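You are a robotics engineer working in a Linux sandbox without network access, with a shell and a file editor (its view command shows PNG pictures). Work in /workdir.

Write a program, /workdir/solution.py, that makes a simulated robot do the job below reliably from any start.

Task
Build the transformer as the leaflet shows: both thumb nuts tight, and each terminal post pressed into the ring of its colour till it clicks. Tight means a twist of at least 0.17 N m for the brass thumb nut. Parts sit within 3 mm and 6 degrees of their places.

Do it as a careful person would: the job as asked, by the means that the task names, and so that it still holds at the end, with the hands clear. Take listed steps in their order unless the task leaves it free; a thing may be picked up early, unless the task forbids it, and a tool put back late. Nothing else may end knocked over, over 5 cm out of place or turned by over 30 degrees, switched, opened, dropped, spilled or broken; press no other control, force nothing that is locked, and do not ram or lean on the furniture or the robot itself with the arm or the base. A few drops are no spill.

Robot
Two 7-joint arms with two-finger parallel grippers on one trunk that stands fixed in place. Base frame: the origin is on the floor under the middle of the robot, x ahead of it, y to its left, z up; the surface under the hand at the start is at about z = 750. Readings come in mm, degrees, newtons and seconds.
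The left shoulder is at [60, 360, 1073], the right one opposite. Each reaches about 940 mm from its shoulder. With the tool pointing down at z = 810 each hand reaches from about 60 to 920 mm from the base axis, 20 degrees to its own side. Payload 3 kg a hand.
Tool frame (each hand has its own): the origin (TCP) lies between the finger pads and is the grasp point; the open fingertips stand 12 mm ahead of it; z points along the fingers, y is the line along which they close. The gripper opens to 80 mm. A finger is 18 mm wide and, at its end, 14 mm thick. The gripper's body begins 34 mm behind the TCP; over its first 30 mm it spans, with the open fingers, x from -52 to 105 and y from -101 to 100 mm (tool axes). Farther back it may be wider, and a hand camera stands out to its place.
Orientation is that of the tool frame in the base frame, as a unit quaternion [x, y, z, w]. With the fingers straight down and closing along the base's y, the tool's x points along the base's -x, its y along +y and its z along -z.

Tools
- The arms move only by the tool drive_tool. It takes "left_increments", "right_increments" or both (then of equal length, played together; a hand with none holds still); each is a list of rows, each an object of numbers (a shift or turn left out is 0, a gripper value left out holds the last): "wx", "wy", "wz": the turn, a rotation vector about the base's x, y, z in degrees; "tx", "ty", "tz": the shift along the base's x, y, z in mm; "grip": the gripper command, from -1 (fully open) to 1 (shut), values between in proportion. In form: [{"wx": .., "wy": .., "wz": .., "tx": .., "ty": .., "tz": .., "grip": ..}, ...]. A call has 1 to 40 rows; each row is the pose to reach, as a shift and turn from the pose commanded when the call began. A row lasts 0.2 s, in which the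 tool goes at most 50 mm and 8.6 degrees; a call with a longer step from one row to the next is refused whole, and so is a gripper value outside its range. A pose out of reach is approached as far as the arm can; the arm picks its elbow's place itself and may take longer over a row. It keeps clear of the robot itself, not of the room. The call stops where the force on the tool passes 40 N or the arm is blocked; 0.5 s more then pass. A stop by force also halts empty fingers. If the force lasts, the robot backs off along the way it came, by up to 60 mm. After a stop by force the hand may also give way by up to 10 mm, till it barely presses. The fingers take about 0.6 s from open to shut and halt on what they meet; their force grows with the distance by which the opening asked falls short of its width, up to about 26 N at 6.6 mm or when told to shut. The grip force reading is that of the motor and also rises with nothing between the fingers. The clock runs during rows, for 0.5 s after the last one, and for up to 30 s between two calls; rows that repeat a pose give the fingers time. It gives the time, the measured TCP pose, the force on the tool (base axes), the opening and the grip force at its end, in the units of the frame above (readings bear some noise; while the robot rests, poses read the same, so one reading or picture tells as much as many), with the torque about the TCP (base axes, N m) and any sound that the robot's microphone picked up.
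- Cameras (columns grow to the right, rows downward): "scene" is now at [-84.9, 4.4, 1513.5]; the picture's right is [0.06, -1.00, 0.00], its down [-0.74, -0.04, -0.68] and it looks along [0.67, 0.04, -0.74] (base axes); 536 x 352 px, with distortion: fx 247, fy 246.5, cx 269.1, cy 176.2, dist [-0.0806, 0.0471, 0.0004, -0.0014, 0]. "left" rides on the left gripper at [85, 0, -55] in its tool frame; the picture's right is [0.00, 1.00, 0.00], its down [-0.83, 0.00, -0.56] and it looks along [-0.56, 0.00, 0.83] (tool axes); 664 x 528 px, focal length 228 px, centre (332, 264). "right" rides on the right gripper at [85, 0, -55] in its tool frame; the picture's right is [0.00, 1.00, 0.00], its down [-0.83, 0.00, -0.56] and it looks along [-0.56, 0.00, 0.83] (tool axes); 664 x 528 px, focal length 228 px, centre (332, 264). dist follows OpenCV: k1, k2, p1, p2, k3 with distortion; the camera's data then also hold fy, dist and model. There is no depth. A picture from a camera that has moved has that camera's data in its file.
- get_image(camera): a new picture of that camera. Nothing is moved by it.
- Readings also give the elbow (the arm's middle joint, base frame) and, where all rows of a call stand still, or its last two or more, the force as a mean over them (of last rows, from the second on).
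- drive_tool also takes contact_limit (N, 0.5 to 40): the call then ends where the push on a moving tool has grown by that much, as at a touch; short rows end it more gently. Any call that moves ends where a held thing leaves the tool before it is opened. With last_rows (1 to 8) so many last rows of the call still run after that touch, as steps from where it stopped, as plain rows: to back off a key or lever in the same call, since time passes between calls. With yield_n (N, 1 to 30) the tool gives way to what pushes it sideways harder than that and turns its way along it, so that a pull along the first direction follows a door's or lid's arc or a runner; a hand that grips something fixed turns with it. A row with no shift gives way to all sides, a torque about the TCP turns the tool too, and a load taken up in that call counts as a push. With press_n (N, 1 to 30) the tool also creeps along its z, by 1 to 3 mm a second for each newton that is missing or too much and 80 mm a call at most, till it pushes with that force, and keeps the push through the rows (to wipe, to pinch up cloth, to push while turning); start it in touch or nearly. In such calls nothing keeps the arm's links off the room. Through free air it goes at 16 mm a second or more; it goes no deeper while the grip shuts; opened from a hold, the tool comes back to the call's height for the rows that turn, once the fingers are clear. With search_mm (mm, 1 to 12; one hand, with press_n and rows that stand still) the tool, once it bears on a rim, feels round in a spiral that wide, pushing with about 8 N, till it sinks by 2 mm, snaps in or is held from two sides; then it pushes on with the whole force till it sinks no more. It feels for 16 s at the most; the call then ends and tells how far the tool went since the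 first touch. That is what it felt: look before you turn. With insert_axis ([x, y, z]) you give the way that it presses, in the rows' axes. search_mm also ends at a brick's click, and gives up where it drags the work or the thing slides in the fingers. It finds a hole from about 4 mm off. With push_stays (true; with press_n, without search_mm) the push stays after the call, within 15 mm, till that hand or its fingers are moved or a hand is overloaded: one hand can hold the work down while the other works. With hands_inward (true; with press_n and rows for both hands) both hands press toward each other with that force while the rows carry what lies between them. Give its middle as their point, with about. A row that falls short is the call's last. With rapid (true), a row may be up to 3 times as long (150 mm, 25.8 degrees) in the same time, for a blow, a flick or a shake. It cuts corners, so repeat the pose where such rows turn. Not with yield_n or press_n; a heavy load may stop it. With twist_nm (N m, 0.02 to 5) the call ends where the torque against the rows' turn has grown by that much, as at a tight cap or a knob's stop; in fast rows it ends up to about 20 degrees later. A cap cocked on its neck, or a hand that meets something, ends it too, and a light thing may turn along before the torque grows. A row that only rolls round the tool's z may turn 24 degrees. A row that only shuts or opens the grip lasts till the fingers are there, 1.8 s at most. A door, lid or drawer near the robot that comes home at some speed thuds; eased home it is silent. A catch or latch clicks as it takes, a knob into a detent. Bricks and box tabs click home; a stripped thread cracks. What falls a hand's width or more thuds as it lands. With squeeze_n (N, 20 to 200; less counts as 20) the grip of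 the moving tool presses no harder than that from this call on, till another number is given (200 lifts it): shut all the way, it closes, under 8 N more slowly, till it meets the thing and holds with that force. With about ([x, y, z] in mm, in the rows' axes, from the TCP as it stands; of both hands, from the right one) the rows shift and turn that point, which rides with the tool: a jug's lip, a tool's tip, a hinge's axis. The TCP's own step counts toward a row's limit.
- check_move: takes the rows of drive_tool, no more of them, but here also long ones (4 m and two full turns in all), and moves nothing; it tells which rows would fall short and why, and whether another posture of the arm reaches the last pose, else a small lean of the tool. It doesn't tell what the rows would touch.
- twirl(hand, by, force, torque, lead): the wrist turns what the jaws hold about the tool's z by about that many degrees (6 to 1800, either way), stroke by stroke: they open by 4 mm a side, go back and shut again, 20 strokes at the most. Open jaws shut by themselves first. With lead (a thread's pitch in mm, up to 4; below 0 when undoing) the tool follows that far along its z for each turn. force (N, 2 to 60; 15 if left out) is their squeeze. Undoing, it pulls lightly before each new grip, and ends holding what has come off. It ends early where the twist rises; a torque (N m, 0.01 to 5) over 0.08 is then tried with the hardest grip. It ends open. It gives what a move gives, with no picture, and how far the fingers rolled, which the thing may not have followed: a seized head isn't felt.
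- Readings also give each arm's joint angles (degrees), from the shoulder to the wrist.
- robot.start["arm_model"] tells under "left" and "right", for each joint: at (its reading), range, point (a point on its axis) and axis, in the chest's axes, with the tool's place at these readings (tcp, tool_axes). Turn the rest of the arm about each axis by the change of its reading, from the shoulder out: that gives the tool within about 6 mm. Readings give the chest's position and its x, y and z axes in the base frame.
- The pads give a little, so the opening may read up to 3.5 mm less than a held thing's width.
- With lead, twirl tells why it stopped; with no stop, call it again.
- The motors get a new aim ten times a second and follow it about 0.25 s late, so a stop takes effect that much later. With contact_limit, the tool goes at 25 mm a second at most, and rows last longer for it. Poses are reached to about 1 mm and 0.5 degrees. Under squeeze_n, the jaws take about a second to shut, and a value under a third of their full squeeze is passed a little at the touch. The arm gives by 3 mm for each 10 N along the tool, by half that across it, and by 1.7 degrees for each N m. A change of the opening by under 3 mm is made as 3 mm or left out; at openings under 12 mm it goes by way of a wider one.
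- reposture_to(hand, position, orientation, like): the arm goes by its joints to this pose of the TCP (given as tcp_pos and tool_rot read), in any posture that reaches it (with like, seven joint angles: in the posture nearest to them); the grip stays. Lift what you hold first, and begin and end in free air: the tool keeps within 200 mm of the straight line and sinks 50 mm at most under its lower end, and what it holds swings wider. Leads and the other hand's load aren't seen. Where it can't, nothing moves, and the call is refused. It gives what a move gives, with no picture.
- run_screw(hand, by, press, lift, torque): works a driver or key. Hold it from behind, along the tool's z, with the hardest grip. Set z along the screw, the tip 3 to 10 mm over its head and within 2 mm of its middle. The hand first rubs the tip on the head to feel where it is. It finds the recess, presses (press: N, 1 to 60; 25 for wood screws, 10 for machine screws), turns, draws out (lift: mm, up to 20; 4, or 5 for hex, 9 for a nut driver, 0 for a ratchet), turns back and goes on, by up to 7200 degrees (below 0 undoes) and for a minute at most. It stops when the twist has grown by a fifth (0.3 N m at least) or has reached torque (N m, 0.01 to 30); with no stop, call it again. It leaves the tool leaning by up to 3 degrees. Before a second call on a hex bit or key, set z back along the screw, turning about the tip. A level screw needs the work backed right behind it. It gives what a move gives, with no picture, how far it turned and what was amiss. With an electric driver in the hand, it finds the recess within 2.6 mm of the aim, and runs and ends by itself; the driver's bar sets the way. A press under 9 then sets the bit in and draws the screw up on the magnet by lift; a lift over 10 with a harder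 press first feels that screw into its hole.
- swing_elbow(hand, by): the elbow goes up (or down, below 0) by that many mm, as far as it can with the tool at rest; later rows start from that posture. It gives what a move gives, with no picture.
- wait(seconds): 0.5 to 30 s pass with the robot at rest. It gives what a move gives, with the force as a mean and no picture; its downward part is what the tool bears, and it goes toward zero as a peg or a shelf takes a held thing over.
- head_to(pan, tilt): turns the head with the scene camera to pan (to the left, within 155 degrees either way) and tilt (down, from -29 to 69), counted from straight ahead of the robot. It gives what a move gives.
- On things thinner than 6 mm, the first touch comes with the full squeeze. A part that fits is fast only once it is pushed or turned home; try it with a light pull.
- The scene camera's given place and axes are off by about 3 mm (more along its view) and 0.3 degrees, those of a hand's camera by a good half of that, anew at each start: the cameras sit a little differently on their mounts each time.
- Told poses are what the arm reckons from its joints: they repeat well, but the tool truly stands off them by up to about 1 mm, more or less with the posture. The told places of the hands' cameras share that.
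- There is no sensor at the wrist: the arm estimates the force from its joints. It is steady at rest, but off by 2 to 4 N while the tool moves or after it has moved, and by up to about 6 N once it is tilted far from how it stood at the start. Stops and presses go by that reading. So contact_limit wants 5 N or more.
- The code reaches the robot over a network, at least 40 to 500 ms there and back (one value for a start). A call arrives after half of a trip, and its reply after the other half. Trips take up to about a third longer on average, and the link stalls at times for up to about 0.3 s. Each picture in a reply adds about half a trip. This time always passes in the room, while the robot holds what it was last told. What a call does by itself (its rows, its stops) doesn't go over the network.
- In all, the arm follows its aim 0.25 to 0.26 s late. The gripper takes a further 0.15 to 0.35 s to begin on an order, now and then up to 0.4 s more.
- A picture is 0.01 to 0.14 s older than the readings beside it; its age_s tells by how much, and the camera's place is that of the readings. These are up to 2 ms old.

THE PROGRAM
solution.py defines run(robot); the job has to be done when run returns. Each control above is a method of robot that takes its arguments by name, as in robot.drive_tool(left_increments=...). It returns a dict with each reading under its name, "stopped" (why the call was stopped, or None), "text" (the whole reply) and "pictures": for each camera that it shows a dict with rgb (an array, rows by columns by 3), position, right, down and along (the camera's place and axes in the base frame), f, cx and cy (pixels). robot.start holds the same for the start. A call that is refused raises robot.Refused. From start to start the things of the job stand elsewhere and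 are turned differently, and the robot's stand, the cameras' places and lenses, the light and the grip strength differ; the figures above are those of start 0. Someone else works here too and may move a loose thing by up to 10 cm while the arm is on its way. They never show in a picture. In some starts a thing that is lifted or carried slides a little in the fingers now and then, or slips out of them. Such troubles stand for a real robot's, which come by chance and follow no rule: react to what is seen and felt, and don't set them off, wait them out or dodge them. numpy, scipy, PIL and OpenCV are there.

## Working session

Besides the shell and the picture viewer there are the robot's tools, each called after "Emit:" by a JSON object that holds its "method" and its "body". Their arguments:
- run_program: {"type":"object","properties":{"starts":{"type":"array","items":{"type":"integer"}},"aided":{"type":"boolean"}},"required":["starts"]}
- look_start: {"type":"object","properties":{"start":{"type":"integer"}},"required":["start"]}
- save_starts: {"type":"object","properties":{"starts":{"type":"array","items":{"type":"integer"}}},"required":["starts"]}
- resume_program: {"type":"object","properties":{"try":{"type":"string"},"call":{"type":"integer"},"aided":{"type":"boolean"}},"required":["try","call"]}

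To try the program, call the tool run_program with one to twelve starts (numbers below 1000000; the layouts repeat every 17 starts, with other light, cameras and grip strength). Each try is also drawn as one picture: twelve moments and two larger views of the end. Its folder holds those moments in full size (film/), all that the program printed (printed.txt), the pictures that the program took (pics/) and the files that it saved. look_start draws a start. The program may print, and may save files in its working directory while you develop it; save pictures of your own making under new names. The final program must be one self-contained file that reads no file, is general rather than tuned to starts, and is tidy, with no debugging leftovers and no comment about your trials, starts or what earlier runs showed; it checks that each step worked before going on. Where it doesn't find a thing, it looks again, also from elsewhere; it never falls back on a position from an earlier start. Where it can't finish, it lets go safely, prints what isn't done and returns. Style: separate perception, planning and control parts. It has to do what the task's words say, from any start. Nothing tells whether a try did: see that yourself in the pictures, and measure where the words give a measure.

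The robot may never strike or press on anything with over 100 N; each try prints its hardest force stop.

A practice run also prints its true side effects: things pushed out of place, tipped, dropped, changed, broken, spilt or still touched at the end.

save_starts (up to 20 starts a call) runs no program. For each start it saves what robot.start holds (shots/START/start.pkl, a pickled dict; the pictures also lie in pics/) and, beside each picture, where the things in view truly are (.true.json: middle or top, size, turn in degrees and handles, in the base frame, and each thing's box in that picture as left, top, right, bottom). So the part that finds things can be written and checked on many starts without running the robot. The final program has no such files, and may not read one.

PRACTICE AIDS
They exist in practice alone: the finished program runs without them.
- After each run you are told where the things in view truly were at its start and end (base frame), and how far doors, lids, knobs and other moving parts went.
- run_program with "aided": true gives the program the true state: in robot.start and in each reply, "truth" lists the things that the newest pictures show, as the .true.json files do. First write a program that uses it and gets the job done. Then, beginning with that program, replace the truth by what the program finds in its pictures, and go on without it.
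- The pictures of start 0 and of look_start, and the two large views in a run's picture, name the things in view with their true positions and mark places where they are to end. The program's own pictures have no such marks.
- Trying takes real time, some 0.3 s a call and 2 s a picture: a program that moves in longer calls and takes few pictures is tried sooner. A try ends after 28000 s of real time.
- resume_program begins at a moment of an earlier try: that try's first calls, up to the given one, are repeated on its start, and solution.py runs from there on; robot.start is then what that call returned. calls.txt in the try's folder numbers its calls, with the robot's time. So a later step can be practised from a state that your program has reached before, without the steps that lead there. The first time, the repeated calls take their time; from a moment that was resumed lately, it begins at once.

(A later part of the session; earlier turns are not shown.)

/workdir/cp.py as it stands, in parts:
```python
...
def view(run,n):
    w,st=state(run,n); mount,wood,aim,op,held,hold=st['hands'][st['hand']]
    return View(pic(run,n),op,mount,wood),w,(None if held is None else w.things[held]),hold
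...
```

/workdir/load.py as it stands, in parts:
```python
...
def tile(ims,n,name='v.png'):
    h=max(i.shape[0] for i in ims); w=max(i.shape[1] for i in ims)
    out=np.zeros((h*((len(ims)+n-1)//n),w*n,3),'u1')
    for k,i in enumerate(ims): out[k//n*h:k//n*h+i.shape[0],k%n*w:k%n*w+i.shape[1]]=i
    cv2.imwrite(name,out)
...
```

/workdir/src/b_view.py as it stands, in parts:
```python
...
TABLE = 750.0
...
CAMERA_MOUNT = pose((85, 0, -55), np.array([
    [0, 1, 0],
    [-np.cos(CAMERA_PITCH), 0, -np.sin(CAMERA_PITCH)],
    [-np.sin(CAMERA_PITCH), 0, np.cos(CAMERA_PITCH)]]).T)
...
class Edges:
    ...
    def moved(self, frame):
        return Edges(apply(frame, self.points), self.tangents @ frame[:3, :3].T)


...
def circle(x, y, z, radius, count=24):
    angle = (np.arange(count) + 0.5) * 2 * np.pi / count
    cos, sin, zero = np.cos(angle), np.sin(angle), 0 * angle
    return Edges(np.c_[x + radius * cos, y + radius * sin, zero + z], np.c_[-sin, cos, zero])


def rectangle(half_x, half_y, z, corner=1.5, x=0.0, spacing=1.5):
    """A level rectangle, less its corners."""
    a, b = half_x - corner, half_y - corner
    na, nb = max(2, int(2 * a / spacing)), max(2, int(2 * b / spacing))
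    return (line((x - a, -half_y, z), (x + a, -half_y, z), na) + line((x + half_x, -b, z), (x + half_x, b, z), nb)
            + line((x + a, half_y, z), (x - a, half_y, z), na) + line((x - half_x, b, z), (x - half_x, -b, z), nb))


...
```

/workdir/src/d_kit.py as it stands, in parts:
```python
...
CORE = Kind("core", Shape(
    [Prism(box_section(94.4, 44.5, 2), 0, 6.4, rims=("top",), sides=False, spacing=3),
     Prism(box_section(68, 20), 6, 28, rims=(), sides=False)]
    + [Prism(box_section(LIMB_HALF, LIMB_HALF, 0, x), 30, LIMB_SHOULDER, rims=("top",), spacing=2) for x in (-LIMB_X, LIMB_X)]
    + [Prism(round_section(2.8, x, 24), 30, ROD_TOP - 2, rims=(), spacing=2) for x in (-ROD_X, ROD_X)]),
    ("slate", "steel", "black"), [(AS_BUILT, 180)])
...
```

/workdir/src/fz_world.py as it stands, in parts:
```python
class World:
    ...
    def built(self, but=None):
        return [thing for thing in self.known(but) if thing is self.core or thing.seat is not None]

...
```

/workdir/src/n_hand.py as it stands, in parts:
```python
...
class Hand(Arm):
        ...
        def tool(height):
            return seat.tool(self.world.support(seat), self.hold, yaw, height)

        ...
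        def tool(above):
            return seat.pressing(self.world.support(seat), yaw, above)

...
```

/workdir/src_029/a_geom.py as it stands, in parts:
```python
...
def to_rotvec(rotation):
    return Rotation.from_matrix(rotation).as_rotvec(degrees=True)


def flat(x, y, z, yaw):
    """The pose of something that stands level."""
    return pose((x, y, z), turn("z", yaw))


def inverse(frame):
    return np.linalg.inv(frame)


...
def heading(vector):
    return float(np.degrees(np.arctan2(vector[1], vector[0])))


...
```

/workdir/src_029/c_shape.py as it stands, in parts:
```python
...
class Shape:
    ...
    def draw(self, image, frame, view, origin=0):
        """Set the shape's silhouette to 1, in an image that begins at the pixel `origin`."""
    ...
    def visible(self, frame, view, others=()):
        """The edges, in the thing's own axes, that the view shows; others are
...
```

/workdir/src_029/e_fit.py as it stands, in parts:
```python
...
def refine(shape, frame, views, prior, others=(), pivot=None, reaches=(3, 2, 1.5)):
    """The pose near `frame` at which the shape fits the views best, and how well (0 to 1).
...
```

Emit:
{"method": "run_program", "body": {"starts": [1700,1705,1709,1711,1715,1716]}}

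```text
start 1700: the program ran to its end; ended at 664 s after 520 calls; force stops 0; side effects: sb fuse2 was pushed out of place; sb fuse0 was pushed out of place; sb fuse2 is still touched; picture: runs/030_start1700/film.png
truly, at the start (base frame, mm): transformer core middle [648.0, 70.0, 820.0], turned -90.0 degrees; green spacer middle [519.0, 54.0, 755.0], turned 163.0 degrees; green spacer middle [604.0, 451.0, 755.0], turned 80.0 degrees; bare copper coil middle [440.0, 293.0, 762.0], turned -12.0 degrees; bare copper coil middle [561.0, 286.0, 762.0], turned -32.0 degrees; green spacer middle [703.0, 446.0, 755.0], turned 32.0 degrees; green spacer middle [552.0, 155.0, 755.0], turned 72.0 degrees; taped coil middle [468.0, 374.0, 760.0], turned -138.0 degrees; taped coil middle [465.0, 172.0, 760.0], turned -140.0 degrees; core yoke middle [765.0, 194.0, 758.0], turned 93.0 degrees; porcelain sleeve middle [585.0, -148.0, 757.0], turned 4.0 degrees; porcelain sleeve middle [531.0, -223.0, 757.0], turned -112.0 degrees; terminal board middle [708.0, -162.0, 766.0], turned -91.0 degrees; brass thumb nut middle [425.0, -211.0, 757.0], turned -24.0 degrees; brass thumb nut middle [782.0, -71.0, 757.0], turned -67.0 degrees; green terminal post middle [737.0, 36.0, 757.0], turned -92.0 degrees
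truly, at the end (base frame, mm): transformer core middle [647.0, 70.0, 820.0], turned -90.0 degrees; green spacer middle [648.0, 36.0, 817.0], turned 90.0 degrees; green spacer middle [647.0, 105.0, 817.0], turned 90.0 degrees; bare copper coil middle [648.0, 35.0, 800.0], turned 90.0 degrees; bare copper coil middle [647.0, 106.0, 800.0], turned 0.0 degrees; green spacer middle [647.0, 105.0, 783.0], turned -90.0 degrees; green spacer middle [648.0, 36.0, 783.0], turned 180.0 degrees; taped coil middle [648.0, 36.0, 832.0], turned 90.0 degrees; taped coil middle [647.0, 106.0, 832.0], turned -90.0 degrees; core yoke middle [651.0, 71.0, 890.0], turned 93.0 degrees; porcelain sleeve middle [585.0, -148.0, 757.0], turned 4.0 degrees; porcelain sleeve middle [531.0, -223.0, 757.0], turned -112.0 degrees; terminal board middle [708.0, -162.0, 766.0], turned -91.0 degrees; brass thumb nut middle [425.0, -211.0, 757.0], turned -24.0 degrees; brass thumb nut middle [782.0, -71.0, 757.0], turned -67.0 degrees; black terminal post middle [812.0, -164.0, 757.0], turned 85.0 degrees
Stopped: the right arm has no clear way. Not done: put on the yoke; put on the left sleeve at 111 mm; put on the right sleeve at 111 mm; put on the board; put on the left nut at 133 mm; put on the right nut at 133 mm; turn down the right nut at 133 mm; tighten the left nut at 133 mm; tighten the right nut at 133 mm; put the posts into their rings

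start 1705: the program ran to its end; ended at 1418 s after 647 calls; force stops 0; side effects: none; picture: runs/030_start1705/film.png
truly, at the start (base frame, mm): transformer core middle [693.0, -34.0, 820.0], turned 95.0 degrees; green spacer middle [569.0, 69.0, 755.0], turned 23.0 degrees; green spacer middle [606.0, 299.0, 755.0], turned -148.0 degrees; bare copper coil middle [716.0, 116.0, 762.0], turned -94.0 degrees; bare copper coil middle [684.0, 283.0, 762.0], turned -92.0 degrees; green spacer middle [638.0, 202.0, 755.0], turned 39.0 degrees; green spacer middle [780.0, 250.0, 755.0], turned 50.0 degrees; taped coil middle [800.0, 353.0, 760.0], turned -51.0 degrees; taped coil middle [793.0, -2.0, 760.0], turned 91.0 degrees; core yoke middle [485.0, -16.0, 758.0], turned 90.0 degrees; porcelain sleeve middle [630.0, -271.0, 757.0], turned 133.0 degrees; porcelain sleeve middle [806.0, -137.0, 757.0], turned -60.0 degrees; terminal board middle [789.0, -260.0, 766.0], turned -93.0 degrees; brass thumb nut middle [753.0, -430.0, 757.0], turned -77.0 degrees; brass thumb nut middle [544.0, -295.0, 757.0], turned -115.0 degrees; green terminal post middle [607.0, -358.0, 757.0], turned 82.0 degrees
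truly, at the end (base frame, mm): transformer core middle [692.0, -33.0, 820.0], turned 96.0 degrees; green spacer middle [696.0, -69.0, 783.0], turned 96.0 degrees; green spacer middle [695.0, -69.0, 817.0], turned 95.0 degrees; bare copper coil middle [689.0, 1.0, 800.0], turned -84.0 degrees; bare copper coil middle [696.0, -69.0, 800.0], turned 6.0 degrees; green spacer middle [689.0, 1.0, 817.0], turned 6.0 degrees; green spacer middle [689.0, 1.0, 783.0], turned 96.0 degrees; taped coil middle [689.0, 1.0, 832.0], turned 6.0 degrees; taped coil middle [696.0, -69.0, 832.0], turned -85.0 degrees; core yoke middle [692.0, -34.0, 853.0], turned 96.0 degrees; porcelain sleeve middle [699.0, -108.0, 868.0], turned 59.0 degrees; terminal board middle [693.0, -33.0, 879.0], turned -84.0 degrees; brass thumb nut middle [685.0, 42.0, 890.0], turned 73.0 degrees; brass thumb nut middle [700.0, -109.0, 890.0], turned -135.0 degrees; green terminal post middle [695.0, -55.0, 888.0], turned -40.0 degrees; black terminal post middle [689.0, 11.0, 888.0], turned 112.0 degrees
The transformer is built: both nuts are tight and all five posts have clicked home.

start 1709: the program ran to its end; ended at 1632 s after 606 calls; force stops 0; side effects: none; picture: runs/030_start1709/film.png
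truly, at the start (base frame, mm): transformer core middle [646.0, -30.0, 820.0], turned -89.0 degrees; green spacer middle [451.0, -42.0, 755.0], turned 37.0 degrees; green spacer middle [460.0, 145.0, 755.0], turned 104.0 degrees; bare copper coil middle [645.0, 176.0, 762.0], turned 80.0 degrees; bare copper coil middle [626.0, 319.0, 762.0], turned 63.0 degrees; green spacer middle [548.0, -25.0, 755.0], turned 179.0 degrees; green spacer middle [710.0, 276.0, 755.0], turned -1.0 degrees; taped coil middle [793.0, 279.0, 760.0], turned -179.0 degrees; taped coil middle [745.0, 114.0, 760.0], turned 169.0 degrees; core yoke middle [784.0, -29.0, 758.0], turned -89.0 degrees; porcelain sleeve middle [575.0, -185.0, 757.0], turned 59.0 degrees; porcelain sleeve middle [459.0, -304.0, 757.0], turned 174.0 degrees; terminal board middle [721.0, -286.0, 766.0], turned -90.0 degrees; brass thumb nut middle [845.0, -279.0, 757.0], turned -19.0 degrees; brass thumb nut middle [797.0, -205.0, 757.0], turned 44.0 degrees; green terminal post middle [550.0, -299.0, 757.0], turned 142.0 degrees
truly, at the end (base frame, mm): transformer core middle [646.0, -30.0, 820.0], turned -89.0 degrees; green spacer middle [646.0, -66.0, 817.0], turned -179.0 degrees; green spacer middle [646.0, -65.0, 783.0], turned -179.0 degrees; bare copper coil middle [646.0, 6.0, 800.0], turned 1.0 degrees; bare copper coil middle [647.0, -65.0, 800.0], turned -89.0 degrees; green spacer middle [646.0, 5.0, 817.0], turned 91.0 degrees; green spacer middle [645.0, 5.0, 783.0], turned -89.0 degrees; taped coil middle [646.0, -65.0, 832.0], turned 91.0 degrees; taped coil middle [645.0, 5.0, 832.0], turned -179.0 degrees; core yoke middle [645.0, -29.0, 853.0], turned 91.0 degrees; porcelain sleeve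 middle [647.0, -106.0, 868.0], turned -110.0 degrees; terminal board middle [646.0, -29.0, 879.0], turned -89.0 degrees; brass thumb nut middle [647.0, -106.0, 890.0], turned 30.0 degrees; brass thumb nut middle [645.0, 46.0, 890.0], turned 72.0 degrees; green terminal post middle [646.0, -51.0, 888.0], turned -58.0 degrees; blue terminal post middle [647.0, -73.0, 888.0], turned -103.0 degrees
The transformer is built: both nuts are tight and all five posts have clicked home.

start 1711: the program ran to its end; ended at 1409 s after 598 calls; force stops 0; side effects: none; picture: runs/030_start1711/film.png
truly, at the start (base frame, mm): transformer core middle [704.0, -123.0, 820.0], turned -102.0 degrees; green spacer middle [653.0, 287.0, 755.0], turned -136.0 degrees; green spacer middle [533.0, 179.0, 755.0], turned 54.0 degrees; bare copper coil middle [568.0, -167.0, 762.0], turned -177.0 degrees; bare copper coil middle [524.0, 58.0, 762.0], turned 27.0 degrees; green spacer middle [634.0, 105.0, 755.0], turned -140.0 degrees; green spacer middle [615.0, 199.0, 755.0], turned 102.0 degrees; taped coil middle [752.0, 191.0, 760.0], turned -170.0 degrees; taped coil middle [770.0, 62.0, 760.0], turned 133.0 degrees; core yoke middle [494.0, -38.0, 758.0], turned 15.0 degrees; porcelain sleeve middle [588.0, -347.0, 757.0], turned -31.0 degrees; porcelain sleeve middle [759.0, -570.0, 757.0], turned 173.0 degrees; terminal board middle [728.0, -380.0, 766.0], turned -90.0 degrees; brass thumb nut middle [797.0, -289.0, 757.0], turned 27.0 degrees; brass thumb nut middle [559.0, -498.0, 757.0], turned -67.0 degrees; green terminal post middle [680.0, -365.0, 757.0], turned 85.0 degrees
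truly, at the end (base frame, mm): transformer core middle [702.0, -123.0, 820.0], turned -102.0 degrees; green spacer middle [709.0, -88.0, 817.0], turned 167.0 degrees; green spacer middle [695.0, -157.0, 783.0], turned 168.0 degrees; bare copper coil middle [709.0, -88.0, 800.0], turned 77.0 degrees; bare copper coil middle [695.0, -156.0, 800.0], turned 168.0 degrees; green spacer middle [709.0, -89.0, 783.0], turned 168.0 degrees; green spacer middle [695.0, -156.0, 817.0], turned 168.0 degrees; taped coil middle [709.0, -89.0, 832.0], turned 167.0 degrees; taped coil middle [695.0, -156.0, 832.0], turned -12.0 degrees; core yoke middle [702.0, -122.0, 853.0], turned 78.0 degrees; porcelain sleeve middle [686.0, -196.0, 868.0], turned 32.0 degrees; porcelain sleeve middle [718.0, -48.0, 868.0], turned -110.0 degrees; terminal board middle [703.0, -122.0, 879.0], turned -102.0 degrees; brass thumb nut middle [719.0, -48.0, 890.0], turned -22.0 degrees; brass thumb nut middle [686.0, -197.0, 890.0], turned 82.0 degrees; green terminal post middle [698.0, -144.0, 888.0], turned -86.0 degrees
The transformer is built: both nuts are tight and all five posts have clicked home.

start 1715: the program ran to its end; ended at 1538 s after 527 calls; force stops 0; side effects: none; picture: runs/030_start1715/film.png
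truly, at the start (base frame, mm): transformer core middle [648.0, -130.0, 820.0], turned -90.0 degrees; green spacer middle [483.0, -268.0, 755.0], turned 73.0 degrees; green spacer middle [786.0, 140.0, 755.0], turned 153.0 degrees; bare copper coil middle [561.0, 20.0, 762.0], turned -104.0 degrees; bare copper coil middle [680.0, 261.0, 762.0], turned 60.0 degrees; green spacer middle [479.0, 95.0, 755.0], turned 39.0 degrees; green spacer middle [767.0, 55.0, 755.0], turned 81.0 degrees; taped coil middle [694.0, 25.0, 760.0], turned -1.0 degrees; taped coil middle [686.0, 109.0, 760.0], turned 176.0 degrees; core yoke middle [763.0, -122.0, 758.0], turned -93.0 degrees; porcelain sleeve middle [519.0, -355.0, 757.0], turned -140.0 degrees; porcelain sleeve middle [586.0, -535.0, 757.0], turned 74.0 degrees; terminal board middle [734.0, -380.0, 766.0], turned -101.0 degrees; brass thumb nut middle [543.0, -550.0, 757.0], turned 102.0 degrees; brass thumb nut middle [771.0, -252.0, 757.0], turned 81.0 degrees; green terminal post middle [530.0, -113.0, 757.0], turned -159.0 degrees
truly, at the end (base frame, mm): transformer core middle [647.0, -130.0, 820.0], turned -90.0 degrees; green spacer middle [647.0, -165.0, 817.0], turned 89.0 degrees; green spacer middle [648.0, -96.0, 783.0], turned 89.0 degrees; bare copper coil middle [647.0, -165.0, 800.0], turned -1.0 degrees; bare copper coil middle [648.0, -95.0, 800.0], turned -90.0 degrees; green spacer middle [647.0, -164.0, 783.0], turned 89.0 degrees; green spacer middle [647.0, -95.0, 817.0], turned -1.0 degrees; taped coil middle [647.0, -164.0, 832.0], turned 0.0 degrees; taped coil middle [648.0, -96.0, 832.0], turned 89.0 degrees; core yoke middle [648.0, -130.0, 853.0], turned -90.0 degrees; porcelain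 sleeve middle [647.0, -206.0, 868.0], turned -81.0 degrees; terminal board middle [647.0, -130.0, 879.0], turned -90.0 degrees; brass thumb nut middle [646.0, -206.0, 890.0], turned 49.0 degrees; brass thumb nut middle [648.0, -54.0, 890.0], turned -1.0 degrees; green terminal post middle [647.0, -152.0, 888.0], turned -60.0 degrees; black terminal post middle [647.0, -86.0, 888.0], turned -45.0 degrees
The transformer is built: both nuts are tight and all five posts have clicked home.

start 1716: the program ran to its end; ended at 2525 s after 1465 calls; force stops 0; side effects: none; picture: runs/030_start1716/film.png
truly, at the start (base frame, mm): transformer core middle [698.0, -30.0, 820.0], turned -90.0 degrees; green spacer middle [546.0, -155.0, 755.0], turned 61.0 degrees; green spacer middle [744.0, 232.0, 755.0], turned -39.0 degrees; bare copper coil middle [650.0, 377.0, 762.0], turned 67.0 degrees; bare copper coil middle [811.0, 313.0, 762.0], turned 107.0 degrees; green spacer middle [487.0, 345.0, 755.0], turned -17.0 degrees; green spacer middle [784.0, 115.0, 755.0], turned -36.0 degrees; taped coil middle [505.0, 157.0, 760.0], turned -65.0 degrees; taped coil middle [628.0, 177.0, 760.0], turned 148.0 degrees; core yoke middle [537.0, 16.0, 758.0], turned 153.0 degrees; porcelain sleeve middle [542.0, -446.0, 757.0], turned 2.0 degrees; porcelain sleeve middle [638.0, -319.0, 757.0], turned 78.0 degrees; terminal board middle [768.0, -277.0, 766.0], turned -88.0 degrees; brass thumb nut middle [621.0, -253.0, 757.0], turned 135.0 degrees; brass thumb nut middle [636.0, -188.0, 757.0], turned 155.0 degrees; green terminal post middle [597.0, -73.0, 757.0], turned -102.0 degrees
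truly, at the end (base frame, mm): transformer core middle [698.0, -30.0, 820.0], turned -90.0 degrees; green spacer middle [699.0, -64.0, 783.0], turned -1.0 degrees; green spacer middle [698.0, 5.0, 783.0], turned -90.0 degrees; bare copper coil middle [699.0, -65.0, 800.0], turned -90.0 degrees; bare copper coil middle [699.0, 5.0, 800.0], turned 90.0 degrees; green spacer middle [698.0, 6.0, 827.0], turned -180.0 degrees; green spacer middle [699.0, 6.0, 817.0], turned -90.0 degrees; taped coil middle [505.0, 157.0, 760.0], turned -65.0 degrees; taped coil middle [628.0, 177.0, 760.0], turned 148.0 degrees; core yoke middle [537.0, 16.0, 758.0], turned 153.0 degrees; porcelain sleeve middle [542.0, -446.0, 757.0], turned 2.0 degrees; porcelain sleeve middle [638.0, -319.0, 757.0], turned 78.0 degrees; terminal board middle [768.0, -277.0, 766.0], turned -88.0 degrees; brass thumb nut middle [621.0, -253.0, 757.0], turned 135.0 degrees; brass thumb nut middle [636.0, -188.0, 757.0], turned 155.0 degrees; green terminal post middle [597.0, -73.0, 757.0], turned -102.0 degrees
Stopped: there is no way to get at a spacer. Not done: put on the left spacer at 62 mm; put on the right spacer at 62 mm; put on the left taped coil at 72 mm; put on the right taped coil at 72 mm; put on the yoke; put on the left sleeve at 111 mm; put on the right sleeve at 111 mm; put on the board; put on the left nut at 133 mm; put on the right nut at 133 mm; turn down the right nut at 133 mm; tighten the left nut at 133 mm; tighten the right nut at 133 mm; put the posts into their rings
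```

```bash
cd /workdir; n=$(grep -n "ADVANCE.*yoke" runs/030_start1700/log.txt | head -1 | cut -d: -f1); tail -n +$n runs/030_start1700/log.txt | grep -v image | head -70 | cut -c1-210 | sed 's/  */ /g'
```

```text
ADVANCE after #204 the yoke
 #206 t356 r 29r [ 470.2 -520.7 1070.1] F [ 0.9 -0.5 1.7] op 58.8 
TAKE left yoke [765.3 193.3 750. ] 92.3 yaw0 l0.0 s0.0 r0.0 a0 g7 
 #208 t362 l 24r [765.4 193.6 819. ] F [-0.2 -0.4 -0.7] op 35.6 
 follow yoke 117 True q0.96 [765.8 193.2 750. ] 92.4 rest0
 #210 t364 l 2r [765.8 193.8 794.2] F [-0.3 -2.1 0.5] op 35.6 
 #211 t366 l 6r {'contact_limit': 14.0} [766. 193.7 764. ] F [-0.8 -1.6 2.4] op 35.6 
 settled err [0.2 0.5 0. ] off [0. 0. 0.]
 #212 t367 l 1r [766. 193.8 764.3] F [-0.9 -1.6 3. ] op 22.0 
OVER x0 yaw180
 #214 t373 l 23r [593.9 71.8 930.1] F [ 0.4 -2.5 -5.9] op 22.0 
 hold q0.78 [-0.4 0.1 14.5] d[0.1 0.1 0.5] [-0. -0. -0.]
 core True q0.58 [651.1 69.3 750. ] -88.2
 #216 t375 l 4r [651.2 69.7 921. ] F [-0.8 -2.7 -4.7] op 22.0 
 #217 t376 l 3r {'contact_limit': 14.0} [652. 70.3 909.5] F [-0.9 -0.4 -3.6] op 22.0 
 #218 t377 l 1r [651.2 69.1 915.4] F [ 0.1 0.9 -5.9] op 22.0 
 #219 t378 l 2r {'contact_limit': 14.0} [650.6 69.6 909.8] F [ 0.2 0.6 -3.9] op 22.0 
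 settled err [-0.4 -0.1 0.3] off [-0.7 -0.4 0. ]
 #220 t381 l 10r {'contact_limit': 14.0} [650.9 70.8 896.9] F [-2.6 3.1 4. ] op 22.0 
 height 132.4 (seat 95.0 entry 141.0)
 height 132.4 (seat 95.0 entry 141.0)
 #221 t382 l 8r {'contact_limit': 14.0} [650.8 70.7 896.5] F [ 0.3 1.1 -1. ] op 22.0 STOP stopped in row 3 (left hand): the force on the tool changed by as much as was asked
 #222 t384 l 8r {'contact_limit': 14.0} [650.8 70.7 896.5] F [ 0.3 1.9 -1. ] op 22.0 STOP stopped in row 3 (left hand): the force on the tool changed by as much as was asked
 height 132.0 (seat 95.0 entry 141.0)
 #223 t385 l 8r {'contact_limit': 14.0} [650.8 70.7 896.5] F [ 0.1 1.6 -0.9] op 22.0 STOP stopped in row 3 (left hand): the force on the tool changed by as much as was asked
 #224 t386 l 8r {'contact_limit': 14.0} [650.8 70.7 896.5] F [ 0.1 1. -1.2] op 22.0 STOP stopped in row 3 (left hand): the force on the tool changed by as much as was asked
 height 132.0 (seat 95.0 entry 141.0)
 hold q0.88 [-1.3 -0. 15.7] d[-0.9 -0.1 1.2] [ 0. -6.2 -0. ]
 #226 t389 l 9r [650.2 70.5 904.6] F [ -0.1 0.3 -21.9] op 21.6 
TROUBLE the yoke sticks 37 mm above its seat
CLEAR [650.2 70.5 904.6]
 #227 t390 l 1r [650.4 70.4 904.4] F [ -1.3 -1.6 -12.7] op 22.0 
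 #228 t391 l 6r [651. 70.4 943. ] F [-1. -1.9 -0.3] op 0.0 STOP stopped in row 4 (left hand): the held thing left the tool
DOWN [615. 300. 750.] 60.0
 #230 t396 l 14r [614.9 300.2 794.7] F [-1.4 -2.1 0.1] op 0.0 
 #231 t398 l 6r {'contact_limit': 14.0} [615.3 299.7 764.2] F [-0.3 -1.1 2.5] op 0.0 
 #232 t399 l 1r [615.3 299.8 764.3] F [-0.4 -1. 2.4] op 36.0 
 #233 t400 l 4r [614.7 300.1 819. ] F [ 0. -0.4 0.2] op 36.0 
 follow yoke 117 False q0.96 [615. 300. 750.] 60.0 rest0
 follow yoke 220 False q0.96 [615. 300. 750.] 60.0 rest0
TROUBLE the yoke is not where it was
CLEAR [615. 300. 758.]
 #235 t402 l 1r [614.9 300. 819.2] F [-0.1 -0.3 0.5] op 36.0 
 #236 t403 l 1r [614.9 300. 819.2] F [-0.1 -0.2 0.6] op 36.0 
 #237 t405 l 6r [614.1 299.9 874.4] F [-1.3 -0.2 -0.7] op 36.0 
 #239 t410 l 17r [554.8 265.1 960.4] F [-1.1 -2.6 0.4] op 80.0 
 block
 follow rack 120 True q0.79 [ 647.9 -187. 750. ] 90.1 rest0
 review missing ['yoke'] 
 #242 t413 l 6r [624.8 375.5 959.8] F [ 0.7 -1.8 -0.3] op 80.0 
 block
 follow rack 120 False q0.79 [ 647.9 -187. 750. ] 90.1 rest0
 review missing ['yoke'] 
 #245 t417 l 8r [624.6 154.9 959.8] F [ 0.6 -1.5 0.3] op 80.0 
 block
 follow rack 120 True q0.86 [ 647.8 -186.9 750. ] 89.8 rest0
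 review missing ['yoke'] 
ADVANCE after #246 the yoke
 #248 t423 l 21r [ 470.1 520.2 1069.8] F [ 0.7 -3. 0.3] op 80.0 
 #249 t425 l 5r [499.6 380.4 979.6] F [-1.7 -2.2 1. ] op 80.0 
 #251 t427 l 7r [761. 379. 979.6] F [-1.5 -2.4 -0.1] op 80.0 
 #253 t430 l 7r [739.7 109.9 980. ] F [-2. -1.5 1.4] op 80.0 
 #255 t432 l 6r [499.9 109.3 979.4] F [ 1.2 -1.9 1.2] op 80.0 
 #257 t435 l 11r [ 469.8 520.1 1069.7] F [-0.7 -2.5 1.4] op 80.0 
 #258 t436 r 4r [ 500.4 -440.2 980.1] F [-0.5 -0.5 -0.9] op 79.6 
 #260 t439 r 7r [ 760.8 -439.6 980.1] F [ 0.3 -1.7 2. ] op 79.6 
 #262 t442 r 8r [ 740.5 -160.1 980.1] F [-0.3 -1.1 0.2] op 79.6 
 #264 t444 r 6r [ 501.1 -159.8 979.5] F [ 0.4 -0.6 -0.6] op 79.6 
 #266 t448 r 10r [ 470.9 -520.5 1070. ] F [0.4 0.3 0.6] op 79.6 
SURVEY core q0.58; yoke q0.53 missing []
```

```bash
cd /workdir && ./ev 030_start1716 | head -40; for s in 1705 1709 1711 1715; do echo == $s; ./ev 030_start$s; done
```

```text
SURVEY green post q0.55 missing []
TROUBLE the right hand met something 8 mm short of its aim
 #119 t190 l 19r [482.3 235.8 809.7] F [0.8 2.5 1.1] op 6.1 STOP stopped in row 8 (left hand): the held thing left the tool
TROUBLE the left arm was stopped: stopped in row 8 (left hand): the held thing left the tool; the commanded pose is now the measured one
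 #149 t238 r 24r [ 523. -121.4 810.3] F [ 0.2 1.4 -0.1] op 6.1 STOP stopped in row 7 (right hand): the held thing left the tool
TROUBLE the right arm was stopped: stopped in row 7 (right hand): the held thing left the tool; the commanded pose is now the measured one
 follow rack 120 False q0.58 [ 703.4 -287.3 750. ] 90.0 rest0
TROUBLE the copper coil is not where it was
 follow rack 120 False q0.58 [ 703.4 -287.3 750. ] 90.0 rest0
SURVEY copper coil q0.45; green post q0.55 missing ['copper coil']
 follow rack 120 False q0.83 [ 698.8 -284.9 750. ] 90.0 rest0
 perched copper coil q0.65 [698. -65.7 788. ] 0.0
TROUBLE the copper coil is not where it was
 follow rack 120 False q0.75 [ 698.6 -284.9 750. ] 90.0 rest0
SURVEY copper coil q0.43; green post q0.55 missing ['copper coil']
 follow rack 120 False q0.83 [ 698.7 -285. 750. ] 90.0 rest0
 perched copper coil q0.65 [699. -65.5 788. ] -1.0
 #375 t628 l 26r [713. 118.5 872.3] F [ 1. 1.6 -2.5] op 5.8 STOP stopped in row 15 (left hand): the held thing left the tool heard: thud
TROUBLE the left arm was stopped: stopped in row 15 (left hand): the held thing left the tool; the commanded pose is now the measured one
TROUBLE the spacer is not where it was
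 follow rack 120 False q0.63 [ 701.4 -286.5 750. ] 90.3 rest0
SURVEY spacer q0.53; green post q0.55 missing ['spacer']
 follow rack 120 False q0.77 [ 698.5 -284.9 750. ] 90.0 rest0
 perched spacer q0.53 None
TROUBLE the spacer is not where it was
 follow rack 120 False q0.59 [ 700.8 -286.8 750. ] 90.2 rest0
SURVEY spacer q0.53; spacer q0.52; green post q0.55 missing ['spacer', 'spacer']
 follow rack 120 False q0.79 [ 698.3 -284.9 750. ] 90.0 rest0
 perched spacer q0.53 None
SURVEY spacer q0.53; spacer q0.52; green post q0.55 missing ['spacer', 'spacer']
 follow rack 120 False q0.62 [ 701.1 -286.7 750. ] 90.2 rest0
 perched spacer q0.52 None
TROUBLE there is no way to get at a spacer
SURVEY spacer q0.53; spacer q0.52; green post q0.55 missing ['spacer', 'spacer']
 follow rack 120 False q0.62 [ 700.9 -286.2 750. ] 90.2 rest0
 perched spacer q0.53 None
SURVEY spacer q0.53; spacer q0.52; green post q0.55 missing ['spacer', 'spacer']
 follow rack 120 False q0.56 [ 701. -286.2 750. ] 90.2 rest0
 perched spacer q0.52 None
TROUBLE there is no way to get at a spacer
== 1705
SURVEY missing []
TROUBLE the board sticks 6 mm above its seat
 follow rack 120 False q0.81 [ 696.4 -283.5 750. ] 90.0 rest0
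TROUBLE the board sticks 8 mm above its seat
 follow rack 120 False q0.81 [ 696.4 -283.5 750. ] 90.0 rest0
 resists False
== 1709
SURVEY missing []
 core False q0.19 [779.3 -32.7 750. ] -83.5
TROUBLE the yoke sticks 37 mm above its seat
 resists False
== 1711
SURVEY missing []
 #99 t177 r 15r [618. 22. 865.3] F [ 0.4 -1. -0.6] op 27.5 STOP stopped in row 9 (right hand): the held thing left the tool
TROUBLE the right arm was stopped: stopped in row 9 (right hand): the held thing left the tool; the commanded pose is now the measured one
TROUBLE the jaws read 0 mm on the spacer
 follow rack 120 False q0.64 [ 649.4 -384.6 750. ] 90.2 rest0
 resists False
 #439 t1140 r 20r [ 783.6 -257.7 841.2] F [1.7 0.1 0.2] op 0.0 STOP stopped in row 10 (right hand): the held thing left the tool
TROUBLE the right arm was stopped: stopped in row 10 (right hand): the held thing left the tool; the commanded pose is now the measured one
== 1715
SURVEY missing []
 follow taped coil 63 False q0.94 [686.1 109.1 750. ] 86.4 rest0
 resists False
```

```bash
cd /workdir && grep -E "TAKE|OVER|TROUBLE|seen_on|PRESS| core |perched|ADVANCE|hold|follow (spacer|copper)|review|height" runs/030_start1716/log.txt | sed -n 1,125p | cut -c1-130 | sed 's/  */ /g' | grep -v "^ height"
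```

```text
 core True q0.81 [700. -30.8 750. ] -90.0
 core True q0.82 [700. -30.8 750. ] -90.0
 core True q0.81 [700. -30.8 750. ] -90.0
 core True q0.81 [700. -30.8 750. ] -90.0
ADVANCE after #27 the left spacer at 28 mm
TAKE left spacer [746.1 231.5 750. ] 50.6 yaw90 l0.0 s0.0 r0.0 a0 g7 
 follow spacer 62 True q0.90 [744.2 230.7 750. ] 51.2 rest0
OVER x-35.0 yaw90
 hold q0.88 [ 1. -0.1 16.5] d[ 0.4 -0.1 3.4] [ 0. -0. -0.1]
 core True q0.81 [698.1 -32.4 750. ] -89.8
 seen_on q0.92 -0.6
ADVANCE after #49 the right spacer at 28 mm
TAKE right spacer [ 549.1 -155.3 750. ] 61.4 yaw180 l0.0 s0.0 r0.0 a0 g7 
 follow spacer 62 True q0.89 [ 546.3 -155.1 750. ] 61.2 rest0
TROUBLE the right hand met something 8 mm short of its aim
 review missing [] 
ADVANCE after #63 the right spacer at 28 mm
TAKE right spacer [501.5 -96.2 750. ] 61.9 yaw270 l0.0 s0.0 r0.0 a0 g7 
 follow spacer 62 True q0.88 [501.6 -96.1 750. ] 62.2 rest0
OVER x35.0 yaw90
 hold q0.86 [-0.3 0. 13.8] d[-0.5 0. 0.4] [ 0. 0. -0.1]
 core True q0.80 [698.4 -32.1 750. ] -90.0
 seen_on q0.61 4.7
PRESS
 core True q0.85 [698.2 -31.1 750. ] -90.0
 seen_on q0.74 2.4
ADVANCE after #91 the left copper coil at 38 mm
TAKE left copper coil [813.1 312.8 750. ] 17.1 yaw90 l0.0 s0.0 r0.0 a0 g7 
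 follow copper coil 64 True q0.85 [812. 311.9 750. ] 16.7 rest0
OVER x-35.0 yaw90
 hold q0.81 [ 0. -0. 24.3] d[-0.1 -0. -0.1] [ 0. -0.7 -0.1]
 core True q0.81 [698.1 -32.5 750. ] -89.9
 seen_on q0.80 -0.6
ADVANCE after #111 the right copper coil at 38 mm
TAKE left copper coil [652.4 375.6 750. ] 67.2 yaw0 l0 s0 r0 a0 g7 
 follow copper coil 64 True q0.85 [650.4 375.3 750. ] 66.8 rest0
TROUBLE the left arm was stopped: stopped in row 8 (left hand): the held thing left the tool; the commanded pose is now the measur
 review missing [] 
ADVANCE after #125 the right copper coil at 38 mm
TAKE left copper coil [566.6 304.5 750. ] 77.1 yaw90 l-15 s0 r0 a0 g7 
 follow copper coil 64 True q0.82 [565.1 303.5 750. ] 76.4 rest0
 follow copper coil 64 True q0.82 [465.1 -99.4 750. ] 30.1 rest0
ADVANCE after #137 the right copper coil at 38 mm
TAKE right copper coil [465.1 -99.4 750. ] 30.1 yaw90 l0.0 s0.0 r0.0 a0 g7 
 follow copper coil 64 True q0.86 [465.8 -98.5 750. ] 30.1 rest0
OVER x35.0 yaw270
TROUBLE the right arm was stopped: stopped in row 7 (right hand): the held thing left the tool; the commanded pose is now the meas
 review missing [] 
ADVANCE after #156 the right copper coil at 38 mm
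TAKE right copper coil [ 489.7 -107.9 750. ] 45.9 yaw270 l0.0 s0.0 r0.0 a0 g7 
 follow copper coil 64 True q0.86 [ 489.9 -107.9 750. ] 45.3 rest0
OVER x35.0 yaw90
 hold q0.70 [-0.1 0. 24.4] d[-0.1 0. -0.4] [-0. -0. 0.1]
 core True q0.80 [698.5 -34.3 750. ] -90.1
 seen_on q0.41 None
PRESS
 core True q0.78 [698.1 -34.4 750. ] -90.0
 seen_on q0.45 None
TROUBLE the copper coil is not where it was
 review missing ['copper coil'] 
 review missing ['copper coil'] 
 review missing ['copper coil'] 
ADVANCE after #203 the right copper coil at 38 mm
 review missing ['copper coil'] 
 review missing ['copper coil'] 
 review missing ['copper coil'] 
 perched copper coil q0.65 [698. -65.7 788. ] 0.0
TAKE right copper coil [698. -65.7 788. ] 0.0 yaw270 l0 s0 r0 a0 g7 
 follow copper coil 64 True q0.57 [698.3 -65.3 788. ] 0.2 rest0
 follow copper coil 64 True q0.84 [ 515.1 -175.2 750. ] 74.9 rest0
ADVANCE after #246 the right copper coil at 38 mm
TAKE right copper coil [ 515.1 -175.2 750. ] 74.9 yaw270 l0.0 s0.0 r0.0 a0 g7 
 follow copper coil 64 True q0.85 [ 515.1 -175.2 750. ] 74.8 rest0
OVER x35.0 yaw90
 hold q0.69 [-0.5 0. 24.7] d[-0.5 0. 0.3] [0. 0. 0.]
 core True q0.79 [698.3 -34.3 750. ] -90.0
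 seen_on q0.47 None
PRESS
 core True q0.77 [698.2 -34.2 750. ] -90.0
 seen_on q0.43 None
TROUBLE the copper coil is not where it was
 review missing ['copper coil'] 
 review missing ['copper coil'] 
 review missing ['copper coil'] 
ADVANCE after #288 the right copper coil at 38 mm
 review missing ['copper coil'] 
 review missing ['copper coil'] 
 review missing ['copper coil'] 
 perched copper coil q0.65 [699. -65.5 788. ] -1.0
TAKE right copper coil [699. -65.5 788. ] -1.0 yaw270 l0 s0 r0 a0 g7 
 follow copper coil 64 True q0.56 [698.9 -65.3 788. ] -0.1 rest0
 follow copper coil 64 True q0.87 [ 516.4 -174.9 750. ] -14.8 rest0
ADVANCE after #331 the right copper coil at 38 mm
TAKE right copper coil [ 516.4 -174.9 750. ] -14.8 yaw0 l0.0 s0.0 r0.0 a0 g7 
 follow copper coil 64 True q0.85 [ 516.8 -175.1 750. ] -14.8 rest0
OVER x35.0 yaw0
 hold q0.72 [-0.2 0. 25.2] d[-0.3 0. 0.3] [ 0.1 0. -0. ]
 core True q0.82 [698.5 -34.3 750. ] -90.0
 seen_on q0.49 None
```

```bash
cd /workdir && cat > t55.py <<'E'
from cp import *
run,n=sys.argv[1],int(sys.argv[2])
v,w,held,hold=view(run,n)
thing=w.core if w.board.seat is None else w.board
others=[(o.kind.shape,o.frame) for o in w.built(but=thing)]+([(held.kind.shape,v.tool@hold)] if held else [])
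fits=[refine(thing.kind.shape, thing.frame @ flat(x, y, 0, yaw), [v], (2, 2, 1, 0.01, 0.01, 1), others) for x, y, yaw in ((0, 0, 0), (3, 3, 0), (3, -3, 0), (-3, 3, 0), (-3, -3, 0), (0, 0, -2), (0, 0, 2))]
print(thing.frame[:3,3],heading(thing.frame[:,0]))
for f,q in fits: print(f[:3,3],round(heading(f[:,0]),1),round(q,2))
best=max(fits,key=lambda f:f[1])[0]
tile([draw(v,[thing.kind.shape.visible(f,v,others).moved(f)],size=750) for f in (thing.frame,best)],2)
E
python3 t55.py 030_start1700 215
```

```text
[648.79  71.05 750.  ] -90.29090553893327
[647.85  69.81 748.97] -90.5 0.53
[650.37  68.92 749.77] -90.4 0.55
[646.35  67.58 751.62] -90.8 0.44
[652.62  74.18 750.03] -90.5 0.39
[646.81  73.19 751.22] -90.5 0.43
[649.57  70.69 749.85] -92.0 0.28
[651.15  69.31 749.78] -88.2 0.59
```

View /workdir/v.png

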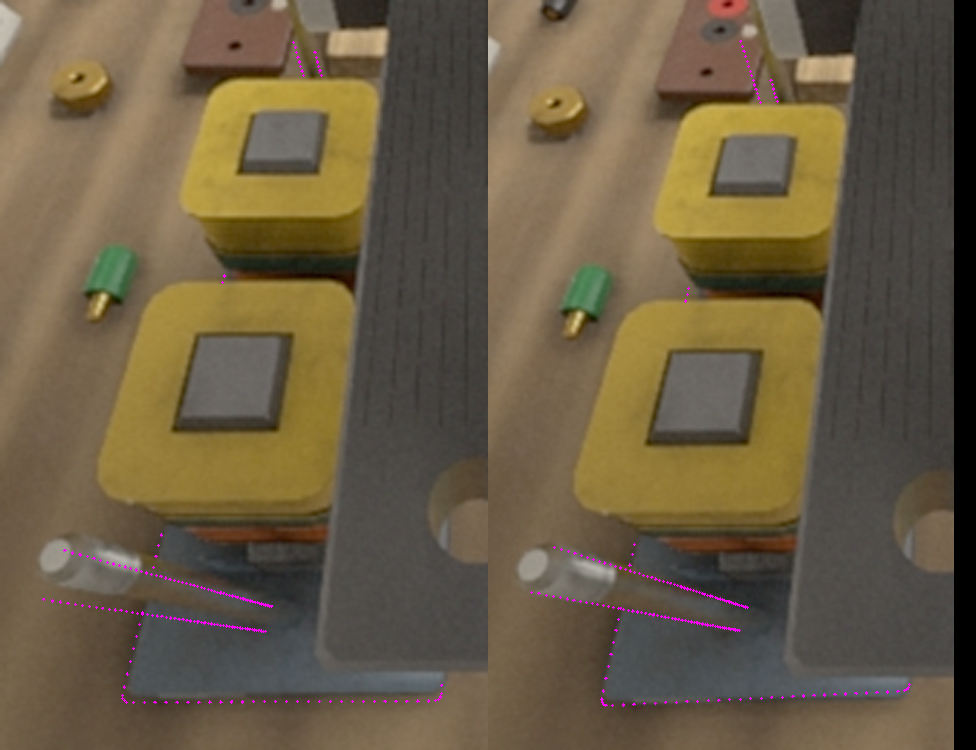

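```bash
cd /workdir && grep -B1 "seen_on" runs/030_start1716/log.txt | grep -v "^--" | paste - - | head -12 | sed 's/  */ /g'; cat > t56.py <<'E'
from cp import *
run=sys.argv[1]; ims=[]
for n in sys.argv[2:]:
    v,w,held,hold=view(run,int(n))
    S=pickle.load(open(f'runs/{run}/states.pkl','rb'))[0]; prev=max(k for k in S if 0<k<int(n))
    st=S[int(n)]; print('mount err',(inverse(CAMERA_MOUNT)@st['hands'][st['hand']][0])[:3,3], to_rotvec((inverse(CAMERA_MOUNT)@st['hands'][st['hand']][0])[:3,:3]))
    part=w.things[[p[0] for p in st['parts'] if p[0] is not None][-1]]
    others=[(o.kind.shape,o.frame) for o in w.built(but=part)]
    ims.append(draw(v,[part.kind.shape.visible(part.frame,v,others).moved(part.frame),CORE.shape.visible(w.core.frame,v,[(o.kind.shape,o.frame) for o in w.built(but=w.core)]).moved(w.core.frame)],size=700))
tile(ims,2)
E
```

```text
 #49 image left	 seen_on q0.92 -0.6
 #81 image right	 seen_on q0.61 4.7
 #91 image right	 seen_on q0.74 2.4
 #111 image left	 seen_on q0.80 -0.6
 #178 image right	 seen_on q0.41 None
 #187 image right	 seen_on q0.45 None
 #263 image right	 seen_on q0.47 None
 #272 image right	 seen_on q0.43 None
 #354 image right	 seen_on q0.49 None
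 #365 image right	 seen_on q0.81 0.1
 #397 image left	 seen_on q0.64 4.5
 #408 image left	 seen_on q0.53 None
```

```bash
cd /workdir && python3 t56.py 030_start1716 178 408
```

```text
mount err [-0.79  1.63  0.44] [0.   0.   0.05]
mount err [-0.66 -2.44  3.73] [ 0.   -0.   -0.02]
```

View /workdir/v.png

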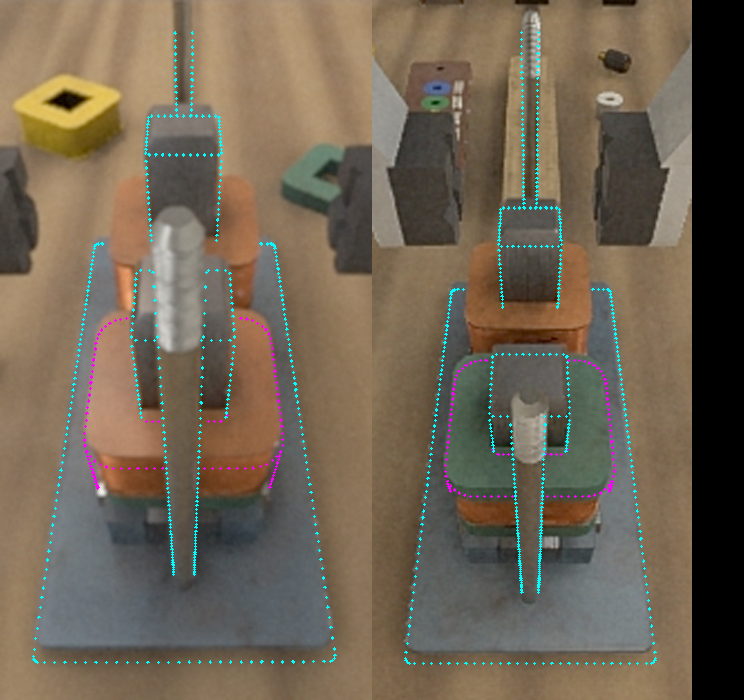

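```bash
cd /workdir && ls shots | tr '\n' ' '; ls shots/0 shots/0/pics; python3 - <<'E'
import json,glob
f=glob.glob('/workdir/shots/16/**/*scene.true.json',recursive=True)[0]; d=json.load(open(f)); print(type(d), [t for t in (d if isinstance(d,list) else d['things']) if 'core' in t['name']][:1])
E
grep -B1 " core True q0.80 \[698.5 -34.3" runs/030_start1716/log.txt | head -3;  grep -B2 " core True q0.80 \[698.5 -34.3" runs/030_start1716/log.txt | head -1
```

```text
0 1 10 11 12 13 14 15 16 2 3 4 5 6 7 8 9 shots/0:
pics
start.pkl

shots/0/pics:
000_left.json
000_left.png
000_left.true.json
000_right.json
000_right.png
000_right.true.json
000_scene.json
000_scene.png
000_scene.true.json
<class 'dict'> [{'name': 'transformer core', 'centre': [698.0, -30.0, 820.0], 'size': [190.0, 90.0, 141.0], 'yaw': -90.0, 'tilt': 0, 'foot_top_z': [750.0, 891.0], 'box': [262, 144, 307, 178]}]
 hold q0.70 [-0.1  0.  24.4] d[-0.1  0.  -0.4] [-0.  -0.   0.1]
 core True q0.80 [698.5 -34.3 750. ] -90.1
  #165 image right
```

```bash
cd /workdir && python3 t55.py 030_start1716 165
```

```text
[698.11 -32.51 750.  ] -89.8535770472322
[698.49 -34.23 751.34] -90.1 0.79
[701.75 -35.07 750.32] -90.0 0.39
[695.21 -35.02 749.97] -90.6 0.35
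[701.72 -29.92 750.45] -90.0 0.35
[695.51 -29.76 749.91] -90.3 0.34
[698.84 -34.92 750.12] -92.2 0.37
[697.7  -32.23 750.59] -88.9 0.48
```

View /workdir/v.png

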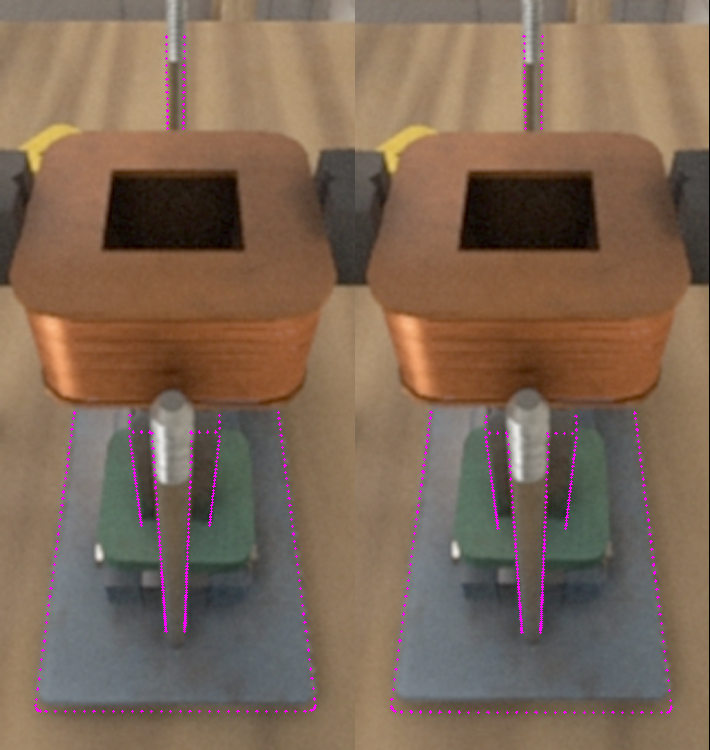

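```bash
cd /workdir && cat > t57.py <<'E'
from cp import *
ims=[]
for run,n in (('030_start1700',215),('030_start1716',178)):
    v,w,held,hold=view(run,n)
    f=flat(*( (648.0,69.4) if n==215 else (698.3,-30.6)),TABLE,-90)
    for x in ((-76,-35) if n==215 else (76,35)):
        e=[circle(x,0,141,2.0,16)+circle(x,0,140,3,16)+circle(x,0,123,3,16)] if abs(x)==76 else [rectangle(8.5,8.5,95,x=x,corner=0.5),rectangle(10.8,10.8,92.2,x=x,corner=.5)]
        ims.append(draw(v,[k.moved(f) for k in e],size=380,pad=8))
tile(ims,4)
E
python3 t57.py
```

```text
(no output)
```

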